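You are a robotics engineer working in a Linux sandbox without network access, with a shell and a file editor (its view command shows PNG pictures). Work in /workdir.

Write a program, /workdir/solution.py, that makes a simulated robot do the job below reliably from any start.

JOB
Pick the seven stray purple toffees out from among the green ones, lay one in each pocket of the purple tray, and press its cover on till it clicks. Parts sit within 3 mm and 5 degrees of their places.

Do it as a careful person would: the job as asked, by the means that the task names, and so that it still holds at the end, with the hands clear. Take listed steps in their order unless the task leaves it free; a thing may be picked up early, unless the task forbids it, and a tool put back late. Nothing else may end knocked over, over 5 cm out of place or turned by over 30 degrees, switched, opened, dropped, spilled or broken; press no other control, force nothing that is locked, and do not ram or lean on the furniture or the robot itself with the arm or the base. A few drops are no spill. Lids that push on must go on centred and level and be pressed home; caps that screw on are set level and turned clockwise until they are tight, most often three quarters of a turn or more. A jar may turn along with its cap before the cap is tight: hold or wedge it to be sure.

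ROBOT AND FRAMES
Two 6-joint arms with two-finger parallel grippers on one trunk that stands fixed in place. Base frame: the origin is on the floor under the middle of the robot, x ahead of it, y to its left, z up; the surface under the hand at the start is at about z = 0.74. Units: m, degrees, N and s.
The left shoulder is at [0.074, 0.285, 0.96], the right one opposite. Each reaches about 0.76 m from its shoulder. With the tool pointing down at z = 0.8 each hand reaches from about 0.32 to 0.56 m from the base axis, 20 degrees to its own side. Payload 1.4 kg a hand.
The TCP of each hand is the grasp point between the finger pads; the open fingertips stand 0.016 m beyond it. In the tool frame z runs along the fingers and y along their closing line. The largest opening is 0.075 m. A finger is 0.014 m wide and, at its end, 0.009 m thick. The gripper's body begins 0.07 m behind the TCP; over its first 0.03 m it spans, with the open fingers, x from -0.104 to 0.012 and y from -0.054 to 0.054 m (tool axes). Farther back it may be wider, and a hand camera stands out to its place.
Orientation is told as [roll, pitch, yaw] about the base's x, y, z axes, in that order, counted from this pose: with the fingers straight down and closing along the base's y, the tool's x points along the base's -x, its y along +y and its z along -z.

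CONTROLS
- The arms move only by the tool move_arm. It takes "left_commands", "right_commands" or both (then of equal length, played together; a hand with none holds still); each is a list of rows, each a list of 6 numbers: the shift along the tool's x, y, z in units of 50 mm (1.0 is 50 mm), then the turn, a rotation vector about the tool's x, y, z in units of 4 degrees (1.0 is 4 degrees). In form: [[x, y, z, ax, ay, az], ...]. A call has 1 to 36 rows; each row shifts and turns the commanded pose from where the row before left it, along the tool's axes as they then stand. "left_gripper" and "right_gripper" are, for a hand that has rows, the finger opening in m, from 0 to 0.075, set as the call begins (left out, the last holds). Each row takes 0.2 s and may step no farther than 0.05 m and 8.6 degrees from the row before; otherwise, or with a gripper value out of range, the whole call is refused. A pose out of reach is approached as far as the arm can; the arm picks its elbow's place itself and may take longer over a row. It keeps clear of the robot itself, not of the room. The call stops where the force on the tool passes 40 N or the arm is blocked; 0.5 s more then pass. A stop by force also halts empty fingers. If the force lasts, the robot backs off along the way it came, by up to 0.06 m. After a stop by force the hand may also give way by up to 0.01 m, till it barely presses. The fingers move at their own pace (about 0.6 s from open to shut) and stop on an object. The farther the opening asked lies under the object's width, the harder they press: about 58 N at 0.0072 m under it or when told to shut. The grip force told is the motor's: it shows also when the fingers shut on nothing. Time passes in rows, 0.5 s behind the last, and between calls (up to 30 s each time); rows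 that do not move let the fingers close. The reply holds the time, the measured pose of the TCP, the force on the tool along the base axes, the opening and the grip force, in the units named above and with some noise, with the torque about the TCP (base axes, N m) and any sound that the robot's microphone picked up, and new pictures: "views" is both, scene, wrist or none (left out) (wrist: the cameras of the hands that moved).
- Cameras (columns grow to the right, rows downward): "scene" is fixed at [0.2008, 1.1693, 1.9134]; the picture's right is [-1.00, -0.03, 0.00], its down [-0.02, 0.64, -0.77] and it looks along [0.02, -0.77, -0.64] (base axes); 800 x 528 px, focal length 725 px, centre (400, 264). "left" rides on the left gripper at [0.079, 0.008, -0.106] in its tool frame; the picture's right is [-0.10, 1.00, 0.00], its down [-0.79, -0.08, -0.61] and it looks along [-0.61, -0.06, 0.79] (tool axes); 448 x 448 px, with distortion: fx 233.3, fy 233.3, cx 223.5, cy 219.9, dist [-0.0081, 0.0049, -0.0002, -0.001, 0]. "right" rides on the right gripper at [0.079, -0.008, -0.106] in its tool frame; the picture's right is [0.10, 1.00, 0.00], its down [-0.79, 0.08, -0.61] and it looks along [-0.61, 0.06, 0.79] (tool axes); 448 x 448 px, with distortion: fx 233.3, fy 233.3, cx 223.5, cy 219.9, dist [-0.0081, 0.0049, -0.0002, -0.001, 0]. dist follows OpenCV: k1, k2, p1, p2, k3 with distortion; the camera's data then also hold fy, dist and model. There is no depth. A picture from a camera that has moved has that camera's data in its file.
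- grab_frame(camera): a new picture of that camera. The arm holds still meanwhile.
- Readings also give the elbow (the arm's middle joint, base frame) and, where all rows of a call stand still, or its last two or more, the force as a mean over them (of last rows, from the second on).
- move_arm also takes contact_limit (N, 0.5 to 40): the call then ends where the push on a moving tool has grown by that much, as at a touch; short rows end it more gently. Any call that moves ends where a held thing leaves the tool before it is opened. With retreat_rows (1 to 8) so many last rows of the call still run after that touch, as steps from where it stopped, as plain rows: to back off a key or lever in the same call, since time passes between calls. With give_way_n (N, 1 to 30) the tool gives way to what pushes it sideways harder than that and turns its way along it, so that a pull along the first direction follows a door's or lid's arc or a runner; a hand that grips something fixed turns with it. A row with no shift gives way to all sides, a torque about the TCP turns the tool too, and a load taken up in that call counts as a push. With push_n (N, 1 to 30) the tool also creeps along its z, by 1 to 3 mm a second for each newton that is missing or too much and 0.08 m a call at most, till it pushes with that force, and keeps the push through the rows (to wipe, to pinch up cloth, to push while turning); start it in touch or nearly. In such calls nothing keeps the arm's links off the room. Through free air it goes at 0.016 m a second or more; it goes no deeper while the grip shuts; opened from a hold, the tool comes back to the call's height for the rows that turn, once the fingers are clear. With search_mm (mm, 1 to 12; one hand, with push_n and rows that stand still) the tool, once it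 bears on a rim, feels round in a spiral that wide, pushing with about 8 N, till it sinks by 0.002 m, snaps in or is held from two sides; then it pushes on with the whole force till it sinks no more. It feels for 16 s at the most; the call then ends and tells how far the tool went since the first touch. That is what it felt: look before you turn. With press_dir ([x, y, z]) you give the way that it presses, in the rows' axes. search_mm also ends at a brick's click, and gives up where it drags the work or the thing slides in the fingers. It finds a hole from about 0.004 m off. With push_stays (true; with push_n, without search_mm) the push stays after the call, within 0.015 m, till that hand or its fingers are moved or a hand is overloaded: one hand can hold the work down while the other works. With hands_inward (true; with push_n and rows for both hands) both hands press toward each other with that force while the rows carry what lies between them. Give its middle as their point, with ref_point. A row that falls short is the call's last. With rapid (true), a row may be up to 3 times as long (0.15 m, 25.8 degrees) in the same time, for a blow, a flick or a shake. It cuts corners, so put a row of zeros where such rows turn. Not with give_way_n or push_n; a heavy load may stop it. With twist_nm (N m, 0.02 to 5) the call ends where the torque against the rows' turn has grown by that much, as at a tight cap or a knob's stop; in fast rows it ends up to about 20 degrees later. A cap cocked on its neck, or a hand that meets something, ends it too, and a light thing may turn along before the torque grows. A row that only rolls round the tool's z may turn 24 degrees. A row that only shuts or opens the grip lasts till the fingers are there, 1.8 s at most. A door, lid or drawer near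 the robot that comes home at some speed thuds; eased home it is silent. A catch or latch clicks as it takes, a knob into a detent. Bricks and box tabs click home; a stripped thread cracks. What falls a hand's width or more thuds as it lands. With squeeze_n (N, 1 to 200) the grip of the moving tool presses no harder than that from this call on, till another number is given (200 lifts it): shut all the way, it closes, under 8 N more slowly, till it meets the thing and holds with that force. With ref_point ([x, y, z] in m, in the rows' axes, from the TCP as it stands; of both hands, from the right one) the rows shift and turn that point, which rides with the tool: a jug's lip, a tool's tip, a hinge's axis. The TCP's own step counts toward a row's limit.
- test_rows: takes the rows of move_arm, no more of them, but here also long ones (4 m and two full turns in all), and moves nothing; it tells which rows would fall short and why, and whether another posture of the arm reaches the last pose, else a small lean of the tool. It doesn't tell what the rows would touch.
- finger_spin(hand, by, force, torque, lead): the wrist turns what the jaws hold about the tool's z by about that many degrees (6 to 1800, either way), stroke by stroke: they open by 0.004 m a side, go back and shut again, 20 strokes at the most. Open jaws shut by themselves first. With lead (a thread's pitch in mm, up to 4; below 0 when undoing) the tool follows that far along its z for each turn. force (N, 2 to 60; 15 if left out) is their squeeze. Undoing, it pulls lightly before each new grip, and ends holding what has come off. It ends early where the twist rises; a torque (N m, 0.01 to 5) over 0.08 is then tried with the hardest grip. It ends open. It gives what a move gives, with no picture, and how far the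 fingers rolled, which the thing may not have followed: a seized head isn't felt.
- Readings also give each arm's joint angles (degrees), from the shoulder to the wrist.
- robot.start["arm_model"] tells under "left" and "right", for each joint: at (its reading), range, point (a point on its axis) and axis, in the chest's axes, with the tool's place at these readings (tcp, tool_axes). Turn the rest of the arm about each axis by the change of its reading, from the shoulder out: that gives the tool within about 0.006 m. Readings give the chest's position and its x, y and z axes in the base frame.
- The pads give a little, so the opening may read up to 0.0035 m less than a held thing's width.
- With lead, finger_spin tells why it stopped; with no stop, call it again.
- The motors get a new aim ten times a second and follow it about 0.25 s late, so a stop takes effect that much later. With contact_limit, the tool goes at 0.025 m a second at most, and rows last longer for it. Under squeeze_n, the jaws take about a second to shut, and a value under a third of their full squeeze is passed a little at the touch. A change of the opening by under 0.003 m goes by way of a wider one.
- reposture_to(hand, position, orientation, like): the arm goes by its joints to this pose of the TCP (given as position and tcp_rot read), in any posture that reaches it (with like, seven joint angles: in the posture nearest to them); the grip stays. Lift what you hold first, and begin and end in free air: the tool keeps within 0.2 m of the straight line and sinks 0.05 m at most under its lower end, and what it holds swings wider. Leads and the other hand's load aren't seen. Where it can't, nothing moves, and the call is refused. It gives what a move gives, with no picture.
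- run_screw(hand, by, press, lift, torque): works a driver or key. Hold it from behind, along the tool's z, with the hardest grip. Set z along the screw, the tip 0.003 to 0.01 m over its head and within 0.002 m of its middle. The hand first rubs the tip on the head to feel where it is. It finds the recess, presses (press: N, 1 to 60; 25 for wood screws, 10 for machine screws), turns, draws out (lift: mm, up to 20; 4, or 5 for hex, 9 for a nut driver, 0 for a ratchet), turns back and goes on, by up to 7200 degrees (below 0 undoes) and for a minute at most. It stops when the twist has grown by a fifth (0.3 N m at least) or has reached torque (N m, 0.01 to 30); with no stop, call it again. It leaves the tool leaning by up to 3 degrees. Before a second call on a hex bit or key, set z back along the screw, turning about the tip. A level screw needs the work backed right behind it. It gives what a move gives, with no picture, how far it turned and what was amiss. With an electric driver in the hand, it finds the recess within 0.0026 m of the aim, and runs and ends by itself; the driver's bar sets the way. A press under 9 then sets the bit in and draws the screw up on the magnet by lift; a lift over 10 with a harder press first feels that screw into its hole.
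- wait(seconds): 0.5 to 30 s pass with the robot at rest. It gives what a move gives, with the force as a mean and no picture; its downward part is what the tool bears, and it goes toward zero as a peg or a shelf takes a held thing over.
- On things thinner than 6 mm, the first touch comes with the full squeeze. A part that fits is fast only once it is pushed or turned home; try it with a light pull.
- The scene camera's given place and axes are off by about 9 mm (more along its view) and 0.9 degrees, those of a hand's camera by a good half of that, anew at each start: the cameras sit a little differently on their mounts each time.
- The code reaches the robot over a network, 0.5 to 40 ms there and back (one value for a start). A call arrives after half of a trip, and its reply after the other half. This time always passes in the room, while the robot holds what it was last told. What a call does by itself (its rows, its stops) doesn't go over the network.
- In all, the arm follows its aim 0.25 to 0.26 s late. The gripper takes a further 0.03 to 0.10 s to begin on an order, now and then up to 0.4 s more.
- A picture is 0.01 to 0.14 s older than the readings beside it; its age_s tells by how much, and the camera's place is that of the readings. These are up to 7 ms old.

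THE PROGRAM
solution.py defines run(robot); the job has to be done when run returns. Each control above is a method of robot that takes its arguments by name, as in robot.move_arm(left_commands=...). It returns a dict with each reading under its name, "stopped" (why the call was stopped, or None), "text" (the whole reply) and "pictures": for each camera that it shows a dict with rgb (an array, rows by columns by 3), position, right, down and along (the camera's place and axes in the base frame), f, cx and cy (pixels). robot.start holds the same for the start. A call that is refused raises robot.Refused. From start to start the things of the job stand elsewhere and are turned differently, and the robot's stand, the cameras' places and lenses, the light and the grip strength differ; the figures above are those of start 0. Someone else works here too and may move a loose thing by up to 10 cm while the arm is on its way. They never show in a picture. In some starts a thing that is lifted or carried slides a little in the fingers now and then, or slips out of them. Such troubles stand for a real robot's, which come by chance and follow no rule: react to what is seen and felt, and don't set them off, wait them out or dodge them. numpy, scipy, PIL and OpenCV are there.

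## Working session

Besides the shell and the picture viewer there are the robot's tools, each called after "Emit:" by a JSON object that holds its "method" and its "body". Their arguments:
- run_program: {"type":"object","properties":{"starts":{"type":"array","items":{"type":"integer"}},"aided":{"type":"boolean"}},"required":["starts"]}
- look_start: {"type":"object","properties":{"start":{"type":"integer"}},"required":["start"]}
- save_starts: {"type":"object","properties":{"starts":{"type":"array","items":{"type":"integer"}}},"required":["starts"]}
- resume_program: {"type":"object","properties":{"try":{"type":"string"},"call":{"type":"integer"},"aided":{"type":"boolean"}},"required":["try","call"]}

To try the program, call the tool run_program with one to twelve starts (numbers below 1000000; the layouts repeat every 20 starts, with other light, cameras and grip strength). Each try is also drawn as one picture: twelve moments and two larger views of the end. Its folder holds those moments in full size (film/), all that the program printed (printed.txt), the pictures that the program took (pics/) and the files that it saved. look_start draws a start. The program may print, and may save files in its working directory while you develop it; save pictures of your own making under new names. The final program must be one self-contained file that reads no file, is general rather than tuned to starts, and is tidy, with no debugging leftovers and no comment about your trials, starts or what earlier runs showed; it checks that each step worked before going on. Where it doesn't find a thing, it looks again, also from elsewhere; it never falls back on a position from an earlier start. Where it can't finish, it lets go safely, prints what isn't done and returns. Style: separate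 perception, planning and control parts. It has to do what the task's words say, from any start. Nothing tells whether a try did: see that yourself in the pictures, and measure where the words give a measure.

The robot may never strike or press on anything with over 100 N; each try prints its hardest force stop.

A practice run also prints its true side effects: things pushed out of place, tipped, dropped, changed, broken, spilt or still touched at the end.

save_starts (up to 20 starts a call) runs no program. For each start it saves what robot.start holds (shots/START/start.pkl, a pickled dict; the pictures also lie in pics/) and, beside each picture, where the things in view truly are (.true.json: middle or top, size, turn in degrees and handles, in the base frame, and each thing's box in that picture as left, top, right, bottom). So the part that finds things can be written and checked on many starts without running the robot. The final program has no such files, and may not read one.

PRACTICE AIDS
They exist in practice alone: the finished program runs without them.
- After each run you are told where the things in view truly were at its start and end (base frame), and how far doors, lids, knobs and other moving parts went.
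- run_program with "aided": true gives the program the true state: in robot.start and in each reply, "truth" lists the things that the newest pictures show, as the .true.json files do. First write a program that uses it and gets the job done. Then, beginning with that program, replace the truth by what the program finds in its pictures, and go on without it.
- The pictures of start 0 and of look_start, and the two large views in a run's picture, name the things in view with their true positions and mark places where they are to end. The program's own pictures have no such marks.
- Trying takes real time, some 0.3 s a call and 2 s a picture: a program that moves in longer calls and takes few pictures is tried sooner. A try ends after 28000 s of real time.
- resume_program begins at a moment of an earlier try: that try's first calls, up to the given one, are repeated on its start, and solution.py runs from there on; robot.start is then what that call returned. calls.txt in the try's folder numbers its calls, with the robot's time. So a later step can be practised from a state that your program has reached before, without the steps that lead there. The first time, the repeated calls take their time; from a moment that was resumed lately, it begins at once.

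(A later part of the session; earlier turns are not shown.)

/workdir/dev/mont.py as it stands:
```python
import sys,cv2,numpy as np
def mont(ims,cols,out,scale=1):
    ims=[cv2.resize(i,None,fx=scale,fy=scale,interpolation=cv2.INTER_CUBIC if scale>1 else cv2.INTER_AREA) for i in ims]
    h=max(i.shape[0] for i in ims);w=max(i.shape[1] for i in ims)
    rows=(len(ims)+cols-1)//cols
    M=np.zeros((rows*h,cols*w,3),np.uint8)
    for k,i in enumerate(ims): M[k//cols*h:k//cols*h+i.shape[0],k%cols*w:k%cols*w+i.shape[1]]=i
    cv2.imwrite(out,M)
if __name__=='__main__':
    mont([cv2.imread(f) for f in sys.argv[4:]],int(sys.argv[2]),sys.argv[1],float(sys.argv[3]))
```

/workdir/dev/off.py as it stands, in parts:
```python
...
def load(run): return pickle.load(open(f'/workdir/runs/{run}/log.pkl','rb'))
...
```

```bash
cd /workdir && cat dev/e15.py && cd dev && cat > an32.py <<'EOF'
import pickle, numpy as np, re
P=pickle.load(open('../runs/022_start0/probe.pkl','rb'))
print(len(P)); print(P[0])
EOF
python3 an32.py
```

```text
def run(robot):
    import re, pickle
    out=[]
    for side,ys in (('right',(-0.55,-0.42,-0.3,-0.22,-0.1,0.05)),('left',(-0.08,0.05,0.17))):
        hand=Hand(robot,side)
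        if side=='right': Hand(robot,'left').swing(tool_pose((0.28,0.40,0.98),0),look=False)
        else:
            right.swing(tool_pose((0.32,-0.38,0.95),0),look=False); hand.reply=right.reply; hand.command=hand.reading()
        right=hand
        hand.swing(tool_pose((0.36,-0.25 if side=='right' else 0.15,0.9),0),opening=0.04,look=False)
        for y,yaw,lean,z in product(ys,(-20,0,20,50,90,-50,-90),(-15,0,8,16,24),(0.765,0.83)):
            if side=='right' and yaw<-20 and y>-0.35 or side=='left' and yaw>20 or side=='right' and yaw>20 and y<-0.35: continue
            if z>0.8 and lean not in (0,24): continue
            tool=tool_pose((0.4,y,z),yaw*DEG,lean*DEG)
            x=next((x for x in np.arange(0.4,0.1,-0.001) if not clears_plate(shifted(tool,x-0.4),0.04)),0.17)
            x0=max(x,0.17)+0.045
            path=[shifted(tool,x0-0.4-0.003*i) for i in range(34)]
            rows=[]
            for before,after in zip([hand.command]+path,path):
                step=inverse(before)@after
                rows.append(np.r_[step[:3,3]/0.05,rotvec(step[:3,:3])/(4*DEG)].tolist())
            try: r=robot.test_rows(**{side+'_commands':rows})
            except robot.Refused as e: r={'refused':str(e)}
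            out.append((side,y,yaw,lean,z,x,x0,{k:v for k,v in r.items() if 'short' in k or 'refus' in k}))
    pickle.dump(out,open('probe.pkl','wb'))
315
('right', -0.55, -20, -15, 0.765, np.float64(0.19099999999999984), np.float64(0.23599999999999982), {})
```

```bash
cd /workdir/dev && cat > an32.py <<'EOF'
import pickle, numpy as np, re
P=pickle.load(open('../runs/022_start0/probe.pkl','rb'))
n=0
for p in P:
    if p[7] and n<6: print(p); n+=1
EOF
python3 an32.py
```

```text
('right', -0.55, -90, 16, 0.765, np.float64(0.21799999999999986), np.float64(0.26299999999999985), {'right hand would fall short': "row 28, 29, 30, 31, 32, 33, 34 (row 28: the arm would meet the robot's body; short by 0.003 m and 0.0 degrees; no clear posture reaches the last pose from here; it does with the tool turned by [0.0, 14.0, -4.0] degrees about the base axes)"})
('right', -0.55, -90, 24, 0.765, np.float64(0.21799999999999986), np.float64(0.26299999999999985), {'right hand would fall short': "row 28, 29, 30, 31, 32, 33, 34 (row 28: the arm would meet the robot's body; short by 0.003 m and 0.0 degrees; no clear posture reaches the last pose from here; it does with the tool turned by [0.0, 14.0, -6.0] degrees about the base axes)"})
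('right', -0.42, -20, -15, 0.765, np.float64(0.19099999999999984), np.float64(0.23599999999999982), {'right hand would fall short': "row 29, 30, 31, 32, 33, 34 (row 29: the arm would meet the robot's body; short by 0.004 m and 0.0 degrees; no clear posture reaches the last pose from here)"})
('right', -0.42, -20, 0, 0.83, np.float64(0.19099999999999984), np.float64(0.23599999999999982), {'right hand would fall short': "row 27, 28, 29, 30, 31, 32, 33, 34 (row 27: the arm would meet the robot's body; short by 0.006 m and 0.0 degrees; no clear posture reaches the last pose from here)"})
('right', -0.42, -20, 8, 0.765, np.float64(0.2779999999999999), np.float64(0.3229999999999999), {'right hand would fall short': "row 23, 24, 25, 26, 27, 28, 29, 30, 31, 32, 33, 34 (row 23: the arm would meet the robot's body; short by 0.005 m and 0.0 degrees; no clear posture reaches the last pose from here; it does with the tool turned by [-6.0, 14.0, -1.0] degrees about the base axes)"})
('right', -0.42, -20, 16, 0.765, np.float64(0.2879999999999999), np.float64(0.3329999999999999), {'right hand would fall short': "row 16, 17, 18, 19, 20, 21, 22, 23, 24, 25, 26, 27, 28, 29, 30, 31, 32, 33, 34 (row 16: the arm would meet the robot's body; short by 0.004 m and 0.0 degrees; no clear posture reaches the last pose from here; it does with the tool turned by [-6.0, 13.0, -3.0] degrees about the base axes)"})
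```

```bash
cd /workdir/dev && cat > an32.py <<'EOF'
import pickle, numpy as np, re
P=pickle.load(open('../runs/022_start0/probe.pkl','rb'))
def parse(p):
    side,y,yaw,lean,z,x,x0,r=p
    if not r: return None,None
    t=list(r.values())[0]
    m=re.search(r'\(row (\d+): ([^;]*);',t)
    return x0-0.003*(int(m.group(1))-1), m.group(2)
if __name__=='__main__':
  from collections import defaultdict
  T=defaultdict(list)
  for p in P:
    xs,why=parse(p)
    T[(p[0],p[1],p[2],p[4])].append(f"{p[3]:3d}: {p[5]*1000:3.0f}/{'---' if xs is None else round(xs*1000)}{'' if why is None or 'body' in why else '*'}")
  for k,v in T.items(): print(k,' '.join(v))
  print({parse(p)[1] for p in P})
EOF
python3 an32.py
```

```text
('right', -0.55, -20, 0.765) -15: 191/---   0: 266/---   8: 278/---  16: 288/---  24: 296/---
('right', -0.55, -20, 0.83)   0: 191/---  24: 191/---
('right', -0.55, 0, 0.765) -15: 178/---   0: 267/---   8: 279/---  16: 290/---  24: 299/---
('right', -0.55, 0, 0.83)   0: 179/---  24: 178/---
('right', -0.55, 20, 0.765) -15: 191/---   0: 266/---   8: 278/---  16: 288/---  24: 296/---
('right', -0.55, 20, 0.83)   0: 191/---  24: 191/---
('right', -0.55, -50, 0.765) -15: 205/---   0: 244/---   8: 252/---  16: 259/---  24: 265/---
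('right', -0.55, -50, 0.83)   0: 205/---  24: 205/---
('right', -0.55, -90, 0.765) -15: 218/---   0: 218/---   8: 218/---  16: 218/182  24: 218/182
('right', -0.55, -90, 0.83)   0: 210/---  24: 210/---
('right', -0.42, -20, 0.765) -15: 191/152   0: 266/---   8: 278/257  16: 288/288  24: 296/299
('right', -0.42, -20, 0.83)   0: 191/158  24: 191/197
('right', -0.42, 0, 0.765) -15: 178/160   0: 267/---   8: 279/264  16: 290/293  24: 299/302
('right', -0.42, 0, 0.83)   0: 179/167  24: 178/181
('right', -0.42, 20, 0.765) -15: 191/173   0: 266/---   8: 278/---  16: 288/---  24: 296/---
('right', -0.42, 20, 0.83)   0: 191/179  24: 191/194
('right', -0.42, -50, 0.765) -15: 205/175   0: 244/---   8: 252/234  16: 259/259  24: 265/265
('right', -0.42, -50, 0.83)   0: 205/187  24: 205/205
('right', -0.42, -90, 0.765) -15: 218/206   0: 218/206   8: 218/209  16: 218/209  24: 218/209
('right', -0.42, -90, 0.83)   0: 210/198  24: 210/204
('right', -0.3, -20, 0.765) -15: 191/173   0: 266/---   8: 278/257  16: 288/288  24: 296/299
('right', -0.3, -20, 0.83)   0: 191/221  24: 191/230
('right', -0.3, 0, 0.765) -15: 178/160   0: 267/---   8: 279/264  16: 290/293  24: 299/302
('right', -0.3, 0, 0.83)   0: 179/224  24: 178/223
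('right', -0.3, 20, 0.765) -15: 191/173   0: 266/---   8: 278/257  16: 288/282  24: 296/293
('right', -0.3, 20, 0.83)   0: 191/197  24: 191/218
('right', -0.3, 50, 0.765) -15: 205/193   0: 244/199   8: 252/225  16: 259/244  24: 265/253
('right', -0.3, 50, 0.83)   0: 205/193  24: 205/205
('right', -0.3, 90, 0.765) -15: 218/212   0: 218/212   8: 218/212  16: 218/209  24: 218/209
('right', -0.3, 90, 0.83)   0: 210/198  24: 210/204
('right', -0.22, -20, 0.765) -15: 191/173   0: 266/---   8: 278/257  16: 288/288  24: 296/299
('right', -0.22, -20, 0.83)   0: 191/179  24: 191/194
('right', -0.22, 0, 0.765) -15: 178/160   0: 267/---   8: 279/264  16: 290/293  24: 299/302
('right', -0.22, 0, 0.83)   0: 179/167  24: 178/217
('right', -0.22, 20, 0.765) -15: 191/173   0: 266/---   8: 278/257  16: 288/282  24: 296/293
('right', -0.22, 20, 0.83)   0: 191/203  24: 191/224
('right', -0.22, 50, 0.765) -15: 205/193   0: 244/199   8: 252/225  16: 259/244  24: 265/253
('right', -0.22, 50, 0.83)   0: 205/193  24: 205/205
('right', -0.22, 90, 0.765) -15: 218/212   0: 218/212   8: 218/212  16: 218/209  24: 218/209
('right', -0.22, 90, 0.83)   0: 210/198  24: 210/204
('right', -0.1, -20, 0.765) -15: 191/173   0: 266/---   8: 278/257  16: 288/288  24: 296/299
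('right', -0.1, -20, 0.83)   0: 191/179  24: 191/194
('right', -0.1, 0, 0.765) -15: 178/160   0: 267/---   8: 279/264  16: 290/293  24: 299/302
('right', -0.1, 0, 0.83)   0: 179/167  24: 178/181
('right', -0.1, 20, 0.765) -15: 191/173   0: 266/---   8: 278/257  16: 288/282  24: 296/293
('right', -0.1, 20, 0.83)   0: 191/179  24: 191/194
('right', -0.1, 50, 0.765) -15: 205/193   0: 244/199   8: 252/225  16: 259/244  24: 265/250
('right', -0.1, 50, 0.83)   0: 205/193  24: 205/205
('right', -0.1, 90, 0.765) -15: 218/212   0: 218/212   8: 218/212  16: 218/209  24: 218/209
('right', -0.1, 90, 0.83)   0: 210/198  24: 210/204
('right', 0.05, -20, 0.765) -15: 191/173   0: 266/---   8: 278/257  16: 288/288  24: 296/299
('right', 0.05, -20, 0.83)   0: 191/179  24: 191/194
('right', 0.05, 0, 0.765) -15: 178/160   0: 267/---   8: 279/264  16: 290/290  24: 299/302
('right', 0.05, 0, 0.83)   0: 179/167  24: 178/178
('right', 0.05, 20, 0.765) -15: 191/173   0: 266/---   8: 278/257  16: 288/282  24: 296/293
('right', 0.05, 20, 0.83)   0: 191/179  24: 191/194
('right', 0.05, 50, 0.765) -15: 205/193   0: 244/199   8: 252/225  16: 259/244  24: 265/250
('right', 0.05, 50, 0.83)   0: 205/193  24: 205/205
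('right', 0.05, 90, 0.765) -15: 218/212   0: 218/212   8: 218/212  16: 218/209  24: 218/209
('right', 0.05, 90, 0.83)   0: 210/198  24: 210/204
('left', -0.08, -20, 0.765) -15: 191/173   0: 266/---   8: 278/---  16: 288/282  24: 296/296
('left', -0.08, -20, 0.83)   0: 191/179  24: 191/191
('left', -0.08, 0, 0.765) -15: 178/163   0: 267/---   8: 279/---  16: 290/290  24: 299/305
('left', -0.08, 0, 0.83)   0: 179/170  24: 178/178
('left', -0.08, 20, 0.765) -15: 191/173   0: 266/---   8: 278/---  16: 288/282  24: 296/299
('left', -0.08, 20, 0.83)   0: 191/179  24: 191/191
('left', -0.08, -50, 0.765) -15: 205/193   0: 244/199   8: 252/207  16: 259/244  24: 265/253
('left', -0.08, -50, 0.83)   0: 205/193  24: 205/202
('left', -0.08, -90, 0.765) -15: 218/215   0: 218/212   8: 218/212  16: 218/212  24: 218/212
('left', -0.08, -90, 0.83)   0: 210/198  24: 210/198
('left', 0.05, -20, 0.765) -15: 191/173   0: 266/---   8: 278/---  16: 288/282  24: 296/296
('left', 0.05, -20, 0.83)   0: 191/179  24: 191/191
('left', 0.05, 0, 0.765) -15: 178/163   0: 267/---   8: 279/---  16: 290/290  24: 299/305
('left', 0.05, 0, 0.83)   0: 179/170  24: 178/178
('left', 0.05, 20, 0.765) -15: 191/173   0: 266/---   8: 278/---  16: 288/282  24: 296/299
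('left', 0.05, 20, 0.83)   0: 191/179  24: 191/191
('left', 0.05, -50, 0.765) -15: 205/193   0: 244/199   8: 252/207  16: 259/244  24: 265/253
('left', 0.05, -50, 0.83)   0: 205/193  24: 205/202
('left', 0.05, -90, 0.765) -15: 218/215   0: 218/212   8: 218/212  16: 218/212  24: 218/212
('left', 0.05, -90, 0.83)   0: 210/198  24: 210/198
('left', 0.17, -20, 0.765) -15: 191/173   0: 266/---   8: 278/---  16: 288/282  24: 296/296
('left', 0.17, -20, 0.83)   0: 191/179  24: 191/194
('left', 0.17, 0, 0.765) -15: 178/163   0: 267/---   8: 279/---  16: 290/293  24: 299/302
('left', 0.17, 0, 0.83)   0: 179/170  24: 178/178
('left', 0.17, 20, 0.765) -15: 191/173   0: 266/---   8: 278/---  16: 288/285  24: 296/299
('left', 0.17, 20, 0.83)   0: 191/179  24: 191/191
('left', 0.17, -50, 0.765) -15: 205/193   0: 244/199   8: 252/207  16: 259/244  24: 265/253
('left', 0.17, -50, 0.83)   0: 205/193  24: 205/202
('left', 0.17, -90, 0.765) -15: 218/215   0: 218/212   8: 218/212  16: 218/212  24: 218/212
('left', 0.17, -90, 0.83)   0: 210/198  24: 210/198
{None, "the arm would meet the robot's body"}
```

```bash
cd /workdir && cat dev/tr.sh dev/ov.sh; dev/tr.sh 021_start13 258 280 230; echo ......; dev/tr.sh 021_start13 305 326 230
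```

```text
#!/bin/bash
# tr.sh RUN from to : compact trace between call numbers
awk -v a=$2 -v b=$3 '/^[0-9]/{on=($1>=a&&$1<=b)} on' /workdir/runs/$1/trace.txt | sed -E 's/fill_tray>|move_on>|<genexpr>>|close_tray>|>follow|>swing|fill_pocket>//g; s/ +/ /g; s/\[ /[/g; s/ \]/]/g; s/ F\[[^]]*\]/&/' | cut -c1-${4:-170}
#!/bin/bash
# ov.sh RUN : overview
awk '/^[0-9]/{n=$1} /NEXT|# plan|# slide|draw|RELEASED|CENTRE|recover>rise|# places|POCKETS/{ if ($0 ~ /^[0-9]/) { if ($0 ~ /recover/) print n, "RECOVER"} else print n, $0}' /workdir/runs/$1/trace.txt | sed -E 's/np.float64//g; s/ +/ /g; s/# //; s/\[ /[/g' | cut -c1-${2:-120}
258 316.8 persist>put_in_pocket>steer>nudge r [0.3206, -0.2731, 0.7719] [0.7, -7.8, 12.3] F[-0.1, 0.5, 0.4] w0.0305 g17.7 
 # held 0.98 0.91 0.9
 # level match_tray 1 [285.04 -279.62 740.] -77.87 140 370 [-0.83 -1.42 -1.32] True
 # steer [-1.15 0.56 0.37 0.27 0.01 0.16]
 # misfit [-0.84 -1. 5.11] way 180.0 lean 9.17 tips 1.52
260 319.0 persist>put_in_pocket>grip r [0.32, -0.2739, 0.7713] [0.7, -7.8, 12.5] F[0.3, -0.5, 0.8] w0.0371 g0.0 
 # level match_tray 1 [285.32 -279.78 740.] -78.02 131 370 [-0.9 -1.41 -1.35] True
 # RELEASED 5
 # seated [1. 1.75 1.5] 0.89
 # OFFSET 5 [1. 1.75 1.5]
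261 320.9 persist>put_in_pocket>rise r [0.3188, -0.2742, 0.8318] [0.7, -7.7, 12.5] F[1.3, 0.0, -2.4] w0.0371 g0.0 
 # NEXT [317.63 175.51 748.96] 173.68 1
264 326.7 persist>plan>examine>look_at r [0.3158, 0.1726, 0.8323] [0.9, -19.2, 61.2] F[-1.8, -2.1, -0.4] w0.0046 g0.0 
 # bin score 17.93
 # toffees [([391, 134, 756], 0.89), ([320, 173, 757], 0.94)]
 # level match_bin 3 [320.63 51.55 740.] -86.11 81 272 [-0.96 -0.4 -5.88] True
 # bin score 34.28
 # toffees [([391, 133, 751], 0.89), ([319, 172, 752], 0.92)]
 # level match_bin 3 [320.17 51.34 740.] -86.21 81 272 [-0.93 -0.26 -5.89] True
 # toffees [([319, 172, 752], 0.92)]
 # plan right 12 24 cost 20.3 grip 12.7 w 0.042 lean 24 tilt 0 wall 9.1 nb 6.7
266 331.2 persist>pick r [0.3169, 0.1571, 0.8282] [1.0, -23.4, 82.6] F[0.3, 2.2, -0.7] w0.0424 g0.1 
 # toffee [320.4 171.35 752.7] 173.6 0.86
268 333.2 persist>pick>go r [0.3192, 0.1583, 0.7977] [0.7, -24.1, 82.7] F[-0.1, -0.1, 1.0] w0.0424 g0.1 
 # toffee [320.2 171.29 752.27] 173.53 0.89
 # steer [-0.58 -0.99 -9.4 0.05 0.32 0.55]
270 335.0 persist>pick>steer>nudge r [0.318, 0.1571, 0.7883] [1.2, -24.2, 83.0] F[-1.1, 0.1, 0.2] w0.0424 g0.0 
 # toffee [320.29 170.98 752.71] 173.46 0.67
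 # steer [0.69 -0.1 0.44 -0.1 -0.12 -0.02]
 # toffee [320.29 170.96 752.72] 173.46 0.67
 # steer [0.69 -0.11 -9.55 -0.1 -0.12 -0.03]
272 336.8 persist>pick>steer>nudge r [0.3191, 0.1567, 0.7787] [1.1, -24.2, 83.0] F[-0.5, -1.3, 0.5] w0.0424 g0.1 
273 337.6 persist>pick>steer>nudge r [0.3191, 0.1567, 0.7787] [1.1, -24.2, 83.0] F[-1.1, 0.0, 0.8] w0.0424 g0.1 
 # toffee [320.39 171.2 752.78] 173.52 0.58
 # toffees []
274 339.0 persist>recover>rise r [0.3195, 0.1539, 0.835] [1.4, -23.6, 82.9] F[3.7, 6.3, -1.2] w0.0424 g0.2 
278 345.3 persist>inspect_tray>look_at r [0.3346, -0.2746, 0.8576] [1.2, 15.1, 5.3] F[1.9, -0.6, 0.0] w0.0035 g0.0 
 # level match_tray 1 [285.69 -280.11 740.] -78.33 225 370 [-0.97 -1.72 -4.77] True
 # seated [-3.5 0. -2.25] 0.91
 # OFFSET 1 [-2. -0.59 -0.75]
 # seated [0. 0.25 1.5] 0.94
 # OFFSET 2 [0.51 -0.5 -1.5]
 # seated [0.5 0.5 0.] 0.92
 # OFFSET 3 [1.01 1.24 -0.75]
 # seated [0. -0.25 0.75] 0.95
 # OFFSET 4 [0.25 0.25 0.]
 # seated [0.25 -0.75 -0.75] 0.95
 # OFFSET 5 [1.27 1.01 0.75]
 # POCKETS [0, 6] [1, 2, 3, 4, 5] []
 # toffees [([245, -266, 768], 0.75), ([254, -308, 768], 0.75), ([312, -232, 769], 0.78), ([321, -273, 766], 0.69), ([267, -351, 763], 0.81)]
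 # tray draw 71.92 False
280 351.8 persist>survey>locate_bin>look_at r [0.3005, -0.0179, 0.9196] [1.0, 1.0, 49.9] F[-1.8, -0.3, -0.8] w0.0035 g0.1 
 # bin score 62.2
 # toffees [([320, 178, 751], 0.94)]
 # level match_bin 2 [323.49 51.27 740.] -85.67 186 272 [-1.58 -1.47 -5.52] True
 # bin score 68.95
 # toffees [([321, 176, 748], 0.92)]
 # level match_bin 2 [323.53 51.25 740.] -85.67 185 272 [-1.6 -1.48 -5.52] True
 # toffees [([321, 176, 748], 0.92)]
......
306 390.0 persist>inspect_tray>look_at r [0.3338, -0.2746, 0.8588] [1.0, 15.8, 5.5] F[2.3, -0.6, 0.0] w0.0042 g0.1 
 # level match_tray 1 [285.77 -280.51 740.] -78.25 222 370 [-1.07 -1.74 -5.03] True
 # seated [0. -0.25 0.] 0.92
 # OFFSET 1 [-2. -0.84 -0.75]
 # seated [0. 0. -0.75] 0.93
 # OFFSET 2 [0.51 -0.5 -2.25]
 # seated [0. -0.25 0.75] 0.91
 # OFFSET 3 [1. 0.99 -0.]
 # seated [-0.25 -0.25 0.] 0.95
 # OFFSET 4 [-0. 0. -0.]
 # seated [0. 0. -0.75] 0.95
 # OFFSET 5 [1.27 1.01 -0.]
 # POCKETS [0, 6] [1, 2, 3, 4, 5] []
 # toffees [([245, -267, 767], 0.67), ([322, -274, 765], 0.78), ([255, -309, 769], 0.69), ([312, -232, 768], 0.78), ([266, -354, 756], 0.75)]
 # tray draw 71.93 False
308 396.6 persist>survey>locate_bin>look_at r [0.3016, -0.0186, 0.9189] [1.1, 1.2, 49.9] F[-1.7, -1.4, -0.7] w0.0042 g0.1 
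 # bin score 63.54
 # toffees [([320, 178, 750], 0.94)]
 # level match_bin 2 [323.29 51.3 740.] -85.64 183 272 [-1.51 -1.49 -5.46] True
 # bin score 69.34
 # toffees [([321, 177, 748], 0.94)]
 # level match_bin 2 [323.3 51.28 740.] -85.64 183 272 [-1.52 -1.49 -5.45] True
 # toffees [([321, 177, 748], 0.94)]
310 403.2 persist>survey>look_at r [0.301, 0.0882, 0.9059] [1.3, -8.4, 58.1] F[-0.5, -2.5, -1.2] w0.0042 g0.0 
 # toffees [([393, 136, 751], 0.94), ([321, 175, 751], 0.97)]
 # NEXT [321.32 175.46 751.44] 173.33 2
312 406.2 persist>plan>examine>look_at r [0.3189, 0.1691, 0.8397] [1.5, -18.4, 60.2] F[-2.8, -1.6, -0.6] w0.0042 g0.0 
 # bin score 20.1
 # toffees [([390, 134, 753], 0.94), ([320, 173, 753], 0.92)]
 # level match_bin 3 [320.29 51.77 740.] -85.87 79 272 [-1.05 -0.38 -6.06] True
 # bin score 36.83
 # toffees [([389, 133, 751], 0.89), ([319, 173, 752], 0.89)]
 # level match_bin 3 [319.73 51.83 740.] -85.97 80 272 [-0.95 -0.34 -6.03] True
 # toffees [([318, 173, 752], 0.89)]
 # plan right 12 24 cost 23.7 grip 16.1 w 0.042 lean 24 tilt -9 wall 7.9 nb 6.2
314 410.0 persist>pick r [0.3175, 0.1628, 0.8321] [10.3, -23.7, 82.9] F[-1.0, 0.7, -0.6] w0.0422 g0.1 
 # toffee [320.72 171.25 753.76] 173.54 0.89
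316 412.0 persist>pick>go r [0.3208, 0.1612, 0.8014] [9.9, -24.2, 83.0] F[-0.2, -0.8, 0.8] w0.0422 g0.1 
 # toffee [320.76 171.89 752.66] 173.42 0.86
 # steer [0.33 1.57 -9.94 -0.12 0.2 0.06]
318 413.7 persist>pick>steer>nudge r [0.3208, 0.1624, 0.7922] [9.9, -24.1, 83.0] F[-1.4, -0.9, 0.5] w0.0422 g0.0 
319 414.5 persist>pick>steer>nudge r [0.3208, 0.1624, 0.7922] [9.9, -24.1, 83.0] F[0.0, -1.1, 0.8] w0.0422 g0.0 
 # toffee [320.27 171.38 753.68] 173.74 0.81
 # steer [-0.11 -0.14 0.28 -0.03 0.19 0.37]
 # toffee [320.27 171.35 753.7] 173.74 0.81
 # steer [-0.11 -0.17 -9.7 -0.03 0.19 0.37]
321 416.3 persist>pick>steer>nudge r [0.3202, 0.1623, 0.7804] [10.5, -23.8, 83.1] F[-0.6, -1.0, 0.8] w0.0422 g0.1 
 # toffee [320.46 171.12 753.85] 173.68 0.72
 # steer [0.66 -0.3 2.24 0.21 -0.39 -0.02]
 # toffee [320.46 171.11 753.85] 173.68 0.72
 # steer [0.66 -0.31 -6.75 0.21 -0.39 -0.02]
323 417.9 persist>pick>reach_down>steer>nudge r [0.321, 0.1618, 0.7722] [10.2, -24.2, 83.2] F[0.6, 1.3, 0.2] w0.0422 g0.0 
 # toffee [320.91 170.99 753.96] 173.56 0.56
 # toffees []
324 419.3 persist>recover>rise r [0.3213, 0.1604, 0.8339] [10.3, -23.9, 83.2] F[1.9, 3.0, -0.4] w0.0422 g0.2 
```

```bash
cd /workdir && dev/tr.sh 021_start13 392 446 230; for r in runs/021_start*; do echo $r; grep -h "Trying\|Done\|Not done" $r/printed.txt | sort | uniq -c | tr '\n' ';'; echo; done
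```

```text
392 515.7 persist>bring_nearer>look_into_bin>look_at>work_with>calibrate l [0.4368, 0.2001, 0.9398] [-0.3, -19.7, -0.2] F[-0.7, 0.2, 0.2] w0.0749 g0.1 
 # mount [74.2 5.54 -100.18]
394 517.5 persist>bring_nearer>look_into_bin>look_at>work_with>calibrate l [0.4395, 0.2513, 0.9379] [0.4, -24.4, -9.8] F[1.5, -0.1, 0.2] w0.0749 g0.1 
 # mount None
396 519.6 persist>bring_nearer>look_into_bin>look_at>work_with>calibrate l [0.4404, 0.1505, 0.941] [0.0, -20.2, -20.0] F[-1.0, 0.3, -0.3] w0.0749 g0.0 
 # mount [73.97 5.44 -99.92]
398 522.2 persist>bring_nearer>look_into_bin>look_at l [0.3214, 0.0302, 0.9135] [0.1, -0.3, -46.0] F[-0.4, 1.8, -0.8] w0.0036 g0.0 
 # bin score 48.5
 # toffees []
 # level match_bin 1 [320.38 58.3 740.] -87.17 134 272 [2.98 0.36 -2.11] True
 # bin score 62.3
 # toffees []
 # level match_bin 1 [320.71 58.53 740.] -87.19 135 272 [3.07 0.32 -2.17] True
 # places [(8, [70, -85], 75), (12, [70, -85], 165), (11, [35, 90], 135), (11, [70, -85], 120), (7, [70, -85], 30), (12, [-20, -10], 0), (12, [-20, -10], 90), (18, [110, 5], 0), (5, [110, 5], 90), (17, [-20, -10], 135)]
400 531.9 persist>bring_nearer>plan>examine>look_at l [0.3219, 0.1735, 0.8446] [-2.9, 0.2, -25.6] F[1.6, -0.9, 0.1] w0.0036 g0.0 
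401 532.7 persist>bring_nearer>plan>examine>look_at l [0.3219, 0.1735, 0.8446] [-2.9, 0.2, -25.6] F[0.3, -0.8, 0.2] w0.0036 g0.0 
 # bin score 21.65
 # toffees [([307, 180, 750], 0.97)]
 # level match_bin 2 [312.83 55.98 740.] -87.14 81 272 [2.34 1.26 0.41] True
 # bin score 38.82
 # toffees [([306, 179, 752], 0.97)]
 # level match_bin 2 [312.43 55.94 740.] -87.13 80 272 [2.27 1.38 0.5] True
 # toffees [([305, 179, 752], 0.97)]
 # plan left 12 48 cost 13.4 grip 7.5 w 0.038 lean -10 tilt 5 wall 10.6 nb 6.5
403 537.6 persist>bring_nearer>pick l [0.3069, 0.1874, 0.8263] [-4.7, 7.1, -97.2] F[0.8, 0.0, -1.0] w0.0386 g0.0 
 # toffee [302.32 178.44 750.82] 172.24 0.72
405 539.6 persist>bring_nearer>pick>go l [0.3046, 0.1863, 0.7885] [-4.6, 7.1, -97.6] F[-0.1, -0.1, 0.0] w0.0386 g0.0 
 # toffee [302.89 176.03 747.77] 171.1 0.47
 # toffees [([303, 176, 748], 0.5)]
406 540.9 persist>recover>rise l [0.3033, 0.187, 0.8313] [-4.8, 7.2, -97.7] F[1.4, 0.5, -3.1] w0.0386 g0.0 
408 544.4 persist>inspect_tray>look_at>work_with l [0.3203, 0.1507, 0.9468] [-1.8, -11.2, -29.9] F[0.0, 0.3, -1.7] w0.0386 g0.0 
411 548.3 persist>inspect_tray>look_at>work_with l [0.2802, 0.4006, 0.9765] [-1.5, -1.9, 0.1] F[0.7, -0.4, -1.5] w0.0386 g0.0 
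414 551.3 persist>inspect_tray>look_at r [0.3301, -0.2754, 0.8606] [0.0, 15.3, 5.5] F[-1.7, 0.1, 0.7] w0.0045 g0.1 
 # level match_tray 1 [285.48 -279.6 740.] -78.08 206 370 [-0.92 -1.72 -4.84] True
 # seated [0. 0.25 0.75] 0.92
 # OFFSET 1 [-2. -0.59 -0.75]
 # seated [0. 0. 0.] 0.92
 # OFFSET 2 [0.51 -0.5 -2.25]
 # seated [0.25 0. 0.75] 0.92
 # OFFSET 3 [1.25 0.99 -0.]
 # seated [0. 0.25 0.] 0.93
 # OFFSET 4 [-0. 0.5 -0.]
 # seated [-1.5 0.25 -1.5] 0.95
 # OFFSET 5 [-0.23 1.26 -1.5]
 # seated [0.25 -1.5 -1.5] 0.94
 # OFFSET 6 [0.48 0.5 -2.25]
 # POCKETS [0] [1, 2, 3, 4, 5, 6] []
 # toffees [([329, -314, 766], 0.78), ([245, -266, 768], 0.75), ([254, -308, 769], 0.75), ([311, -232, 770], 0.94), ([321, -273, 765], 0.75), ([267, -350, 764], 0.89)]
 # tray draw 71.46 False
416 557.4 persist>survey>locate_bin>look_at r [0.297, -0.0167, 0.9201] [0.8, 1.4, 50.7] F[-0.9, -1.6, -0.3] w0.0045 g0.0 
417 558.1 persist>survey>locate_bin>look_at r [0.297, -0.0167, 0.9202] [0.8, 1.4, 50.7] F[-0.7, -0.8, -0.8] w0.0045 g0.1 
 # bin score 45.05
 # toffees [([310, 181, 752], 0.97)]
 # level match_bin 2 [323.02 51.55 740.] -85.6 187 272 [-1.64 -1.54 -5.89] True
 # bin score 70.49
 # toffees [([311, 179, 749], 0.97)]
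 # level match_bin 2 [323.03 51.52 740.] -85.6 187 272 [-1.65 -1.53 -5.88] True
 # toffees [([311, 179, 749], 0.97)]
 # NEXT [310.9 179.4 748.95] 173.6 5
419 565.2 persist>plan>examine>look_at r [0.3087, 0.1739, 0.8381] [1.4, -18.2, 61.6] F[-1.1, -1.6, 1.1] w0.0045 g0.0 
 # bin score 18.81
 # toffees [([311, 177, 753], 0.97)]
 # level match_bin 2 [316.36 53.06 740.] -86.77 82 272 [-0.21 -0.06 -5.34] True
 # bin score 34.04
 # toffees [([308, 177, 752], 0.89)]
 # level match_bin 2 [314.5 53.55 740.] -87.12 76 272 [0.19 -0.01 -5.05] True
 # toffees [([308, 177, 752], 0.89)]
 # plan right 14 24 None
420 572.4 persist>bring_nearer>look_into_bin>look_at>work_with r [0.3201, -0.3801, 0.954] [-0.4, -0.3, 0.0] F[5.2, -1.1, 1.3] w0.0045 g0.1 
423 576.3 persist>bring_nearer>look_into_bin>look_at>work_with l [0.3194, 0.1509, 0.9502] [-2.4, -11.3, -29.5] F[-3.1, 2.3, -2.3] w0.0386 g0.0 
426 579.4 persist>bring_nearer>look_into_bin>look_at l [0.319, 0.0344, 0.9132] [-2.4, -2.0, -45.9] F[-0.8, 0.6, -0.4] w0.0054 g0.1 
 # bin score 44.69
 # toffees []
 # level match_bin 1 [320.45 56.84 740.] -87.32 134 272 [2.81 0.36 -2.33] True
 # bin score 61.65
 # toffees []
 # level match_bin 1 [321.14 57.03 740.] -87.36 138 272 [2.95 0.23 -2.43] True
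 # places [(13, [70, -85], 165), (9, [70, -85], 75), (12, [35, 90], 135), (12, [70, -85], 120), (7, [70, -85], 30), (12, [-20, -15], 0), (15, [-20, -15], 90), (4, [110, -5], 90), (18, [110, 5], 0), (8, [110, -10], 45)]
428 589.8 persist>bring_nearer>plan>examine>look_at l [0.3241, 0.181, 0.8407] [-2.8, 0.3, -24.5] F[1.4, -0.4, 0.1] w0.0054 g0.1 
429 590.6 persist>bring_nearer>plan>examine>look_at l [0.3241, 0.181, 0.8407] [-2.8, 0.3, -24.5] F[1.5, -0.7, -0.3] w0.0054 g0.0 
 # bin score 20.39
 # toffees [([308, 179, 750], 0.97)]
 # level match_bin 2 [312.85 54.98 740.] -87.16 83 272 [1.82 1.22 -1.33] True
 # bin score 38.42
 # toffees [([306, 178, 751], 0.92)]
 # level match_bin 2 [312.14 54.9 740.] -87.14 83 272 [1.69 1.43 -1.36] True
 # toffees [([305, 178, 751], 0.92)]
 # plan left 12 48 cost 13.5 grip 8.8 w 0.042 lean -10 tilt 14 wall 11.0 nb 8.3
431 596.0 persist>bring_nearer>pick l [0.3082, 0.1868, 0.8322] [-12.9, 7.6, -97.1] F[-1.4, 0.6, -0.8] w0.0419 g0.0 
 # toffee [301.36 178.61 750.81] 172.68 0.75
433 598.0 persist>bring_nearer>pick>go l [0.3064, 0.187, 0.7958] [-12.9, 7.7, -97.2] F[0.3, -0.3, 0.5] w0.0419 g0.1 
 # toffee [303.04 178.04 750.65] 172.32 0.58
 # toffees [([303, 178, 751], 0.58)]
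 # steer [-0.08 -0.98 -9. 0.29 0.19 -0.31]
435 599.8 persist>bring_nearer>pick>steer>nudge l [0.3042, 0.1874, 0.7852] [-13.7, 8.1, -97.3] F[-0.3, 0.3, 1.3] w0.0419 g0.0 
 # toffee [303. 177.34 749.66] 171.94 0.56
 # toffees [([303, 177, 750], 0.58)]
 # steer [2.09 -2.19 0.55 -0.21 -0.54 -0.74]
437 601.5 persist>bring_nearer>pick>steer>nudge l [0.3054, 0.1851, 0.7848] [-13.3, 8.0, -97.7] F[-0.3, 0.2, 0.0] w0.0419 g0.1 
 # toffee [303.73 178.01 751.06] 172.39 0.58
 # toffees [([304, 178, 751], 0.58)]
 # steer [1.59 0.86 2.35 -0.06 -0.16 0.21]
 # toffee [303.76 178.08 751.17] 172.42 0.61
 # steer [1.62 0.93 -7.53 -0.06 -0.16 0.22]
439 603.1 persist>bring_nearer>pick>steer>nudge l [0.3082, 0.1844, 0.7778] [-12.8, 7.7, -97.5] F[0.2, 0.2, -0.7] w0.0419 g0.2 
 # toffee [304.14 178.81 750.56] 172.87 0.56
 # toffees [([304, 179, 751], 0.56)]
 # steer [-0.86 2.39 -1.13 0.3 0.29 0.59]
 # toffee [304.11 178.78 750.47] 172.95 0.56
 # toffees [([304, 179, 750], 0.56)]
 # steer [-0.9 2.35 -10.23 0.3 0.29 0.65]
441 605.0 persist>bring_nearer>pick>reach_down>steer>nudge l [0.3066, 0.1878, 0.7674] [-13.3, 8.2, -97.3] F[-0.6, 0.2, 0.6] w0.0419 g0.0 
 # toffee [303.99 177.66 748.69] 171.52 0.39
 # toffees [([304, 178, 749], 0.39)]
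442 606.4 persist>recover>rise l [0.3057, 0.1874, 0.833] [-13.6, 8.3, -97.5] F[0.5, 0.4, -1.2] w0.0419 g0.1 
444 609.9 persist>inspect_tray>look_at>work_with l [0.3195, 0.1519, 0.9488] [-1.6, -10.9, -29.8] F[3.2, -2.3, 0.1] w0.0419 g0.1 
446 613.1 persist>inspect_tray>look_at>work_with l [0.2805, 0.4001, 0.9798] [-0.7, -1.9, 0.4] F[1.9, 1.0, -0.8] w0.0419 g0.1 
runs/021_start1
      1 Done.;
runs/021_start10
      1 Done.;      2 Trying again: a toffee is gone;      6 Trying again: the hand won't settle over the pocket;
runs/021_start11
      1 Done.;
runs/021_start13
      1 Done.;      4 Trying again: a toffee is gone;      1 Trying again: the grip missed;
runs/021_start14
      1 Done.;
runs/021_start17
      1 Done.;      2 Trying again: the tray has moved;
runs/021_start19
      1 Done.;      1 Trying again: the cover didn't click;
runs/021_start2
      1 Done.;     10 Trying again: a toffee is gone;      3 Trying again: the hand won't settle;      3 Trying again: the tray has moved;
runs/021_start23
      1 Not done: 1 pockets lack a toffee, and the cover is off.;      1 Trying again: no empty pocket is within reach;     23 Trying again: the hand won't settle over the pocket;     18 Trying again: the tray has moved;
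runs/021_start25
      1 Done.;
runs/021_start28
      1 Done.;
runs/021_start9
      1 Done.;
```

```bash
cd /workdir/dev && cat show.py off.py && python3 show.py 021_start13 268,273,323,403,405,433,439,441 4 1
```

```text
import sys,pickle,cv2,numpy as np
from mont import mont
run=sys.argv[1];ids=[int(a) for a in sys.argv[2].split(',')];cols=int(sys.argv[3]);sc=float(sys.argv[4])
box=[int(a) for a in sys.argv[5].split(',')] if len(sys.argv)>5 else [0,0,448,448]
L=pickle.load(open(f'/workdir/runs/{run}/log.pkl','rb'));ims=[]
for i in ids:
    for c,p in L[i][2].get('pictures',{}).items():
        im=((p['rgb'][box[1]:box[3],box[0]:box[2],::-1]/255.)**.7*255).astype('uint8');im=cv2.resize(im,None,fx=sc,fy=sc,interpolation=cv2.INTER_CUBIC if sc>1 else cv2.INTER_AREA)
        cv2.putText(im,str(i),(3,16),0,.6,(0,255,255),2);ims.append(im)
mont(ims,cols,'/workdir/tmp/a.png')
import sys,pickle; sys.path.insert(0,'/workdir/dev')
from sol import *
from mont import mont
np.set_printoptions(suppress=True,linewidth=200,precision=2)
def load(run): return pickle.load(open(f'/workdir/runs/{run}/log.pkl','rb'))
class FakeRobot:
    def __init__(s,L): s.start=L[0][2]
def hand_at(L,i,side='right',h=None):
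    h=h or Hand(FakeRobot(L),side); h.reply=L[i][2]; r=h.reading()
    h.eye.take(h.reply['pictures'][side],r,h.arm.bearing(r[:3,3])); return h
import sol,re
def mount_of(L,side):
    h=Hand(FakeRobot(L),side);ms=[]
    for i,(n,k,r,who) in enumerate(L):
        if "calibrate" in who and side+"_commands" in k and r.get("pictures"):
            hand_at(L,i,side,h);m=find_fingertips(h.eye.view,h.eye.mount,h.read('width'))
            if m is not None: ms.append(m)
    if ms: h.eye.mount=moved(ms[-2],gap(ms[-2],ms[-1])/2)
    return h
def trace_of(run):
    out={};cur=0
    for l in open(f'/workdir/runs/{run}/trace.txt'):
        if l[:1].isdigit(): cur=int(l.split()[0]);out[cur]=[]
        else: out.setdefault(cur,[]).append(l.strip()[2:])
    return out
def nums(s): return [float(x) for x in re.findall(r'-?\d+\.?\d*(?:e-?\d+)?',s)]
def error_at(L,T,i,side):
    for j in range(i,0,-1):
        if side+'_commands' in L[j][1]:
            for l in T.get(j,[])[::-1]:
                if l.startswith('level') and l.endswith('True'): return np.array(nums(l)[-3:])*[DEG,DEG,MM]
    return np.zeros(3)
```

View /workdir/tmp/a.png

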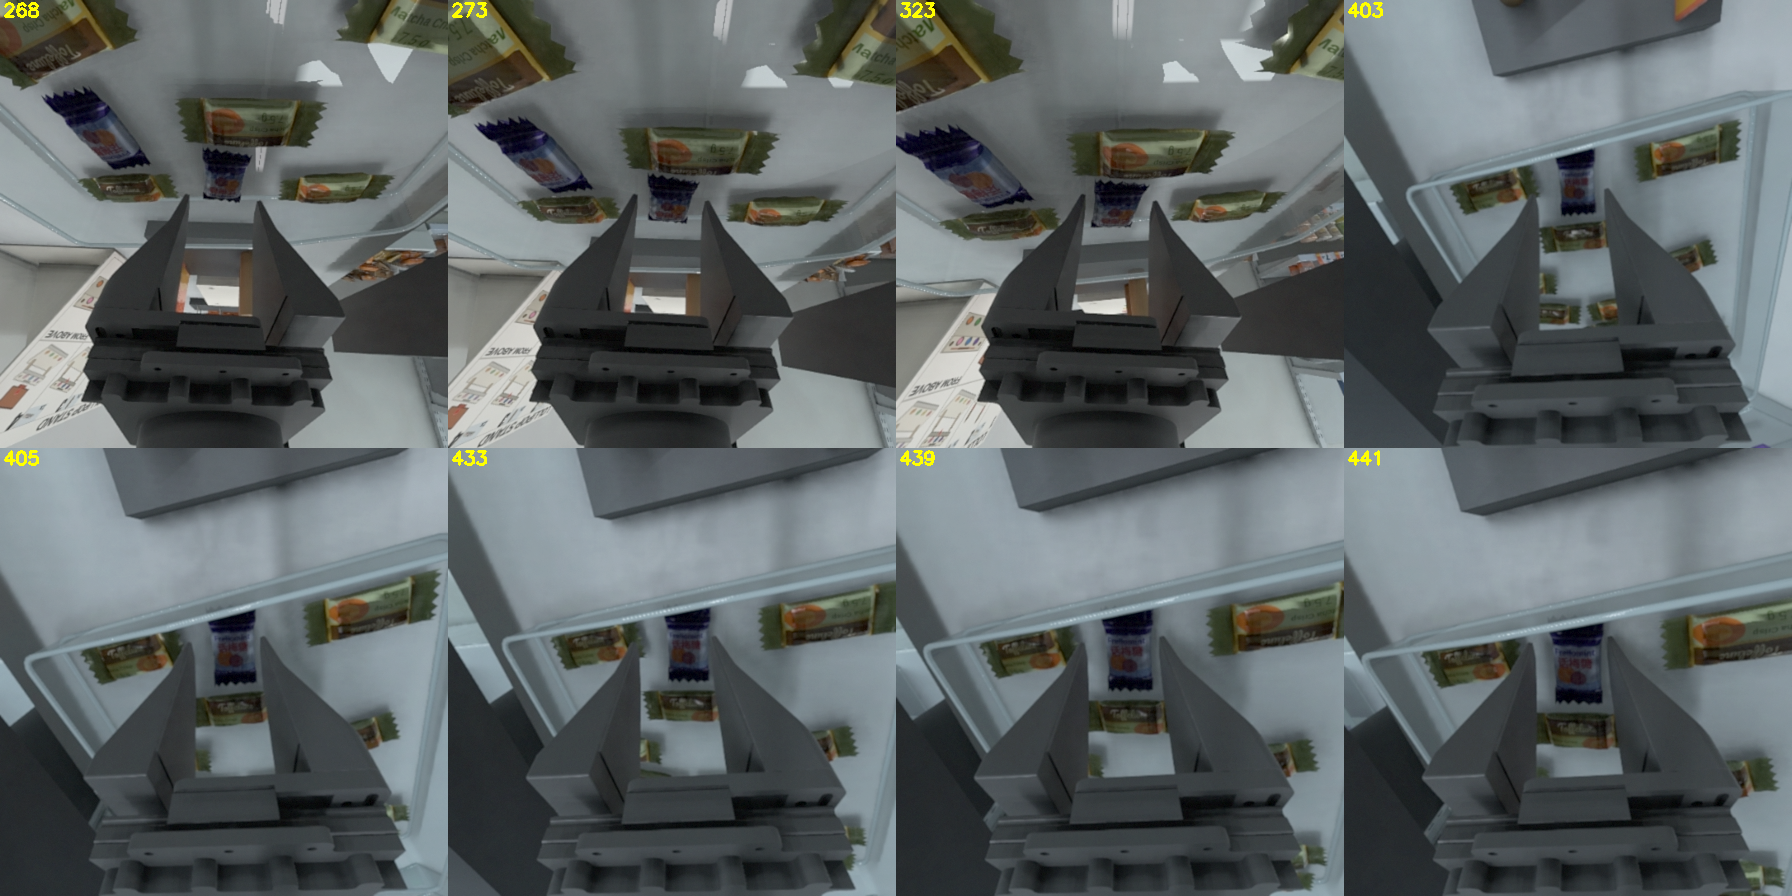

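```bash
cd /workdir && grep -c "slipped" runs/021_start*/trace.txt; grep -h -A1 "slipped" runs/021_start*/trace.txt | cut -c1-150 | head -40; echo; dev/ov.sh 021_start17 | grep -n RECOVER; grep -n "False" runs/021_start17/trace.txt | grep level | cut -c1-160
```

```text
runs/021_start1/trace.txt:0
runs/021_start10/trace.txt:2
runs/021_start11/trace.txt:0
runs/021_start13/trace.txt:0
runs/021_start14/trace.txt:0
runs/021_start17/trace.txt:2
runs/021_start19/trace.txt:1
runs/021_start2/trace.txt:0
runs/021_start23/trace.txt:0
runs/021_start25/trace.txt:1
runs/021_start28/trace.txt:0
runs/021_start9/trace.txt:2
   # slipped [-0.25 -0.38 -5.  ] 0.89
   # refit [-0.08 -0.02  0.25  1.44  0.06 -0.14] 0.83 True
--
   # slipped [ 1.25  2.25 -3.75] 0.89
   # refit [-0.05  0.37  0.61  0.61  0.03  0.04] 0.81 False
--
   # slipped [ 5.75 -5.62  0.  ] 0.89
   # refit [-0.01  1.17 -2.24 -1.66  0.05  0.06] 0.83 True
--
   # slipped [-3.75 -7.5   1.25] 0.9
   # refit [ 0.12 -1.03 -4.02  3.61  0.04 -0.09] 0.86 True
--
   # slipped [ 0.5  -0.75 -5.  ] 0.93
   # refit [-0.07 -0.19 -1.49 -4.24  0.08 -0.04] 0.83 False
--
   # slipped [ 1.5 -3.  -2.5] 0.94
   # refit [ 0.01  0.51 -1.78 -1.68  0.02 -0.21] 0.69 False
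--
   # slipped [ 1.   -0.75  0.  ] 0.9
   # refit [-0.1   0.39 -1.31  1.59  0.07 -0.09] 0.92 True
--
   # slipped [ 0.25  0.38 -3.75] 0.86
   # refit [-0.04  0.67  0.99  0.17  0.04  0.15] 0.75 False

12:   # level match_tray 1 [ 240.86 -254.02  740.  ] -96.48 174 370 [-0.65 -2.32 -5.48] False
171:   # level match_tray 1 [ 269.55 -253.02  740.  ] -96.15 92 370 [-1.78 -3.1  -8.03] False
651:   # level match_tray 1 [ 286.14 -262.71  740.  ] -96.38 69 370 [-2.11 -2.03 -5.12] False
```

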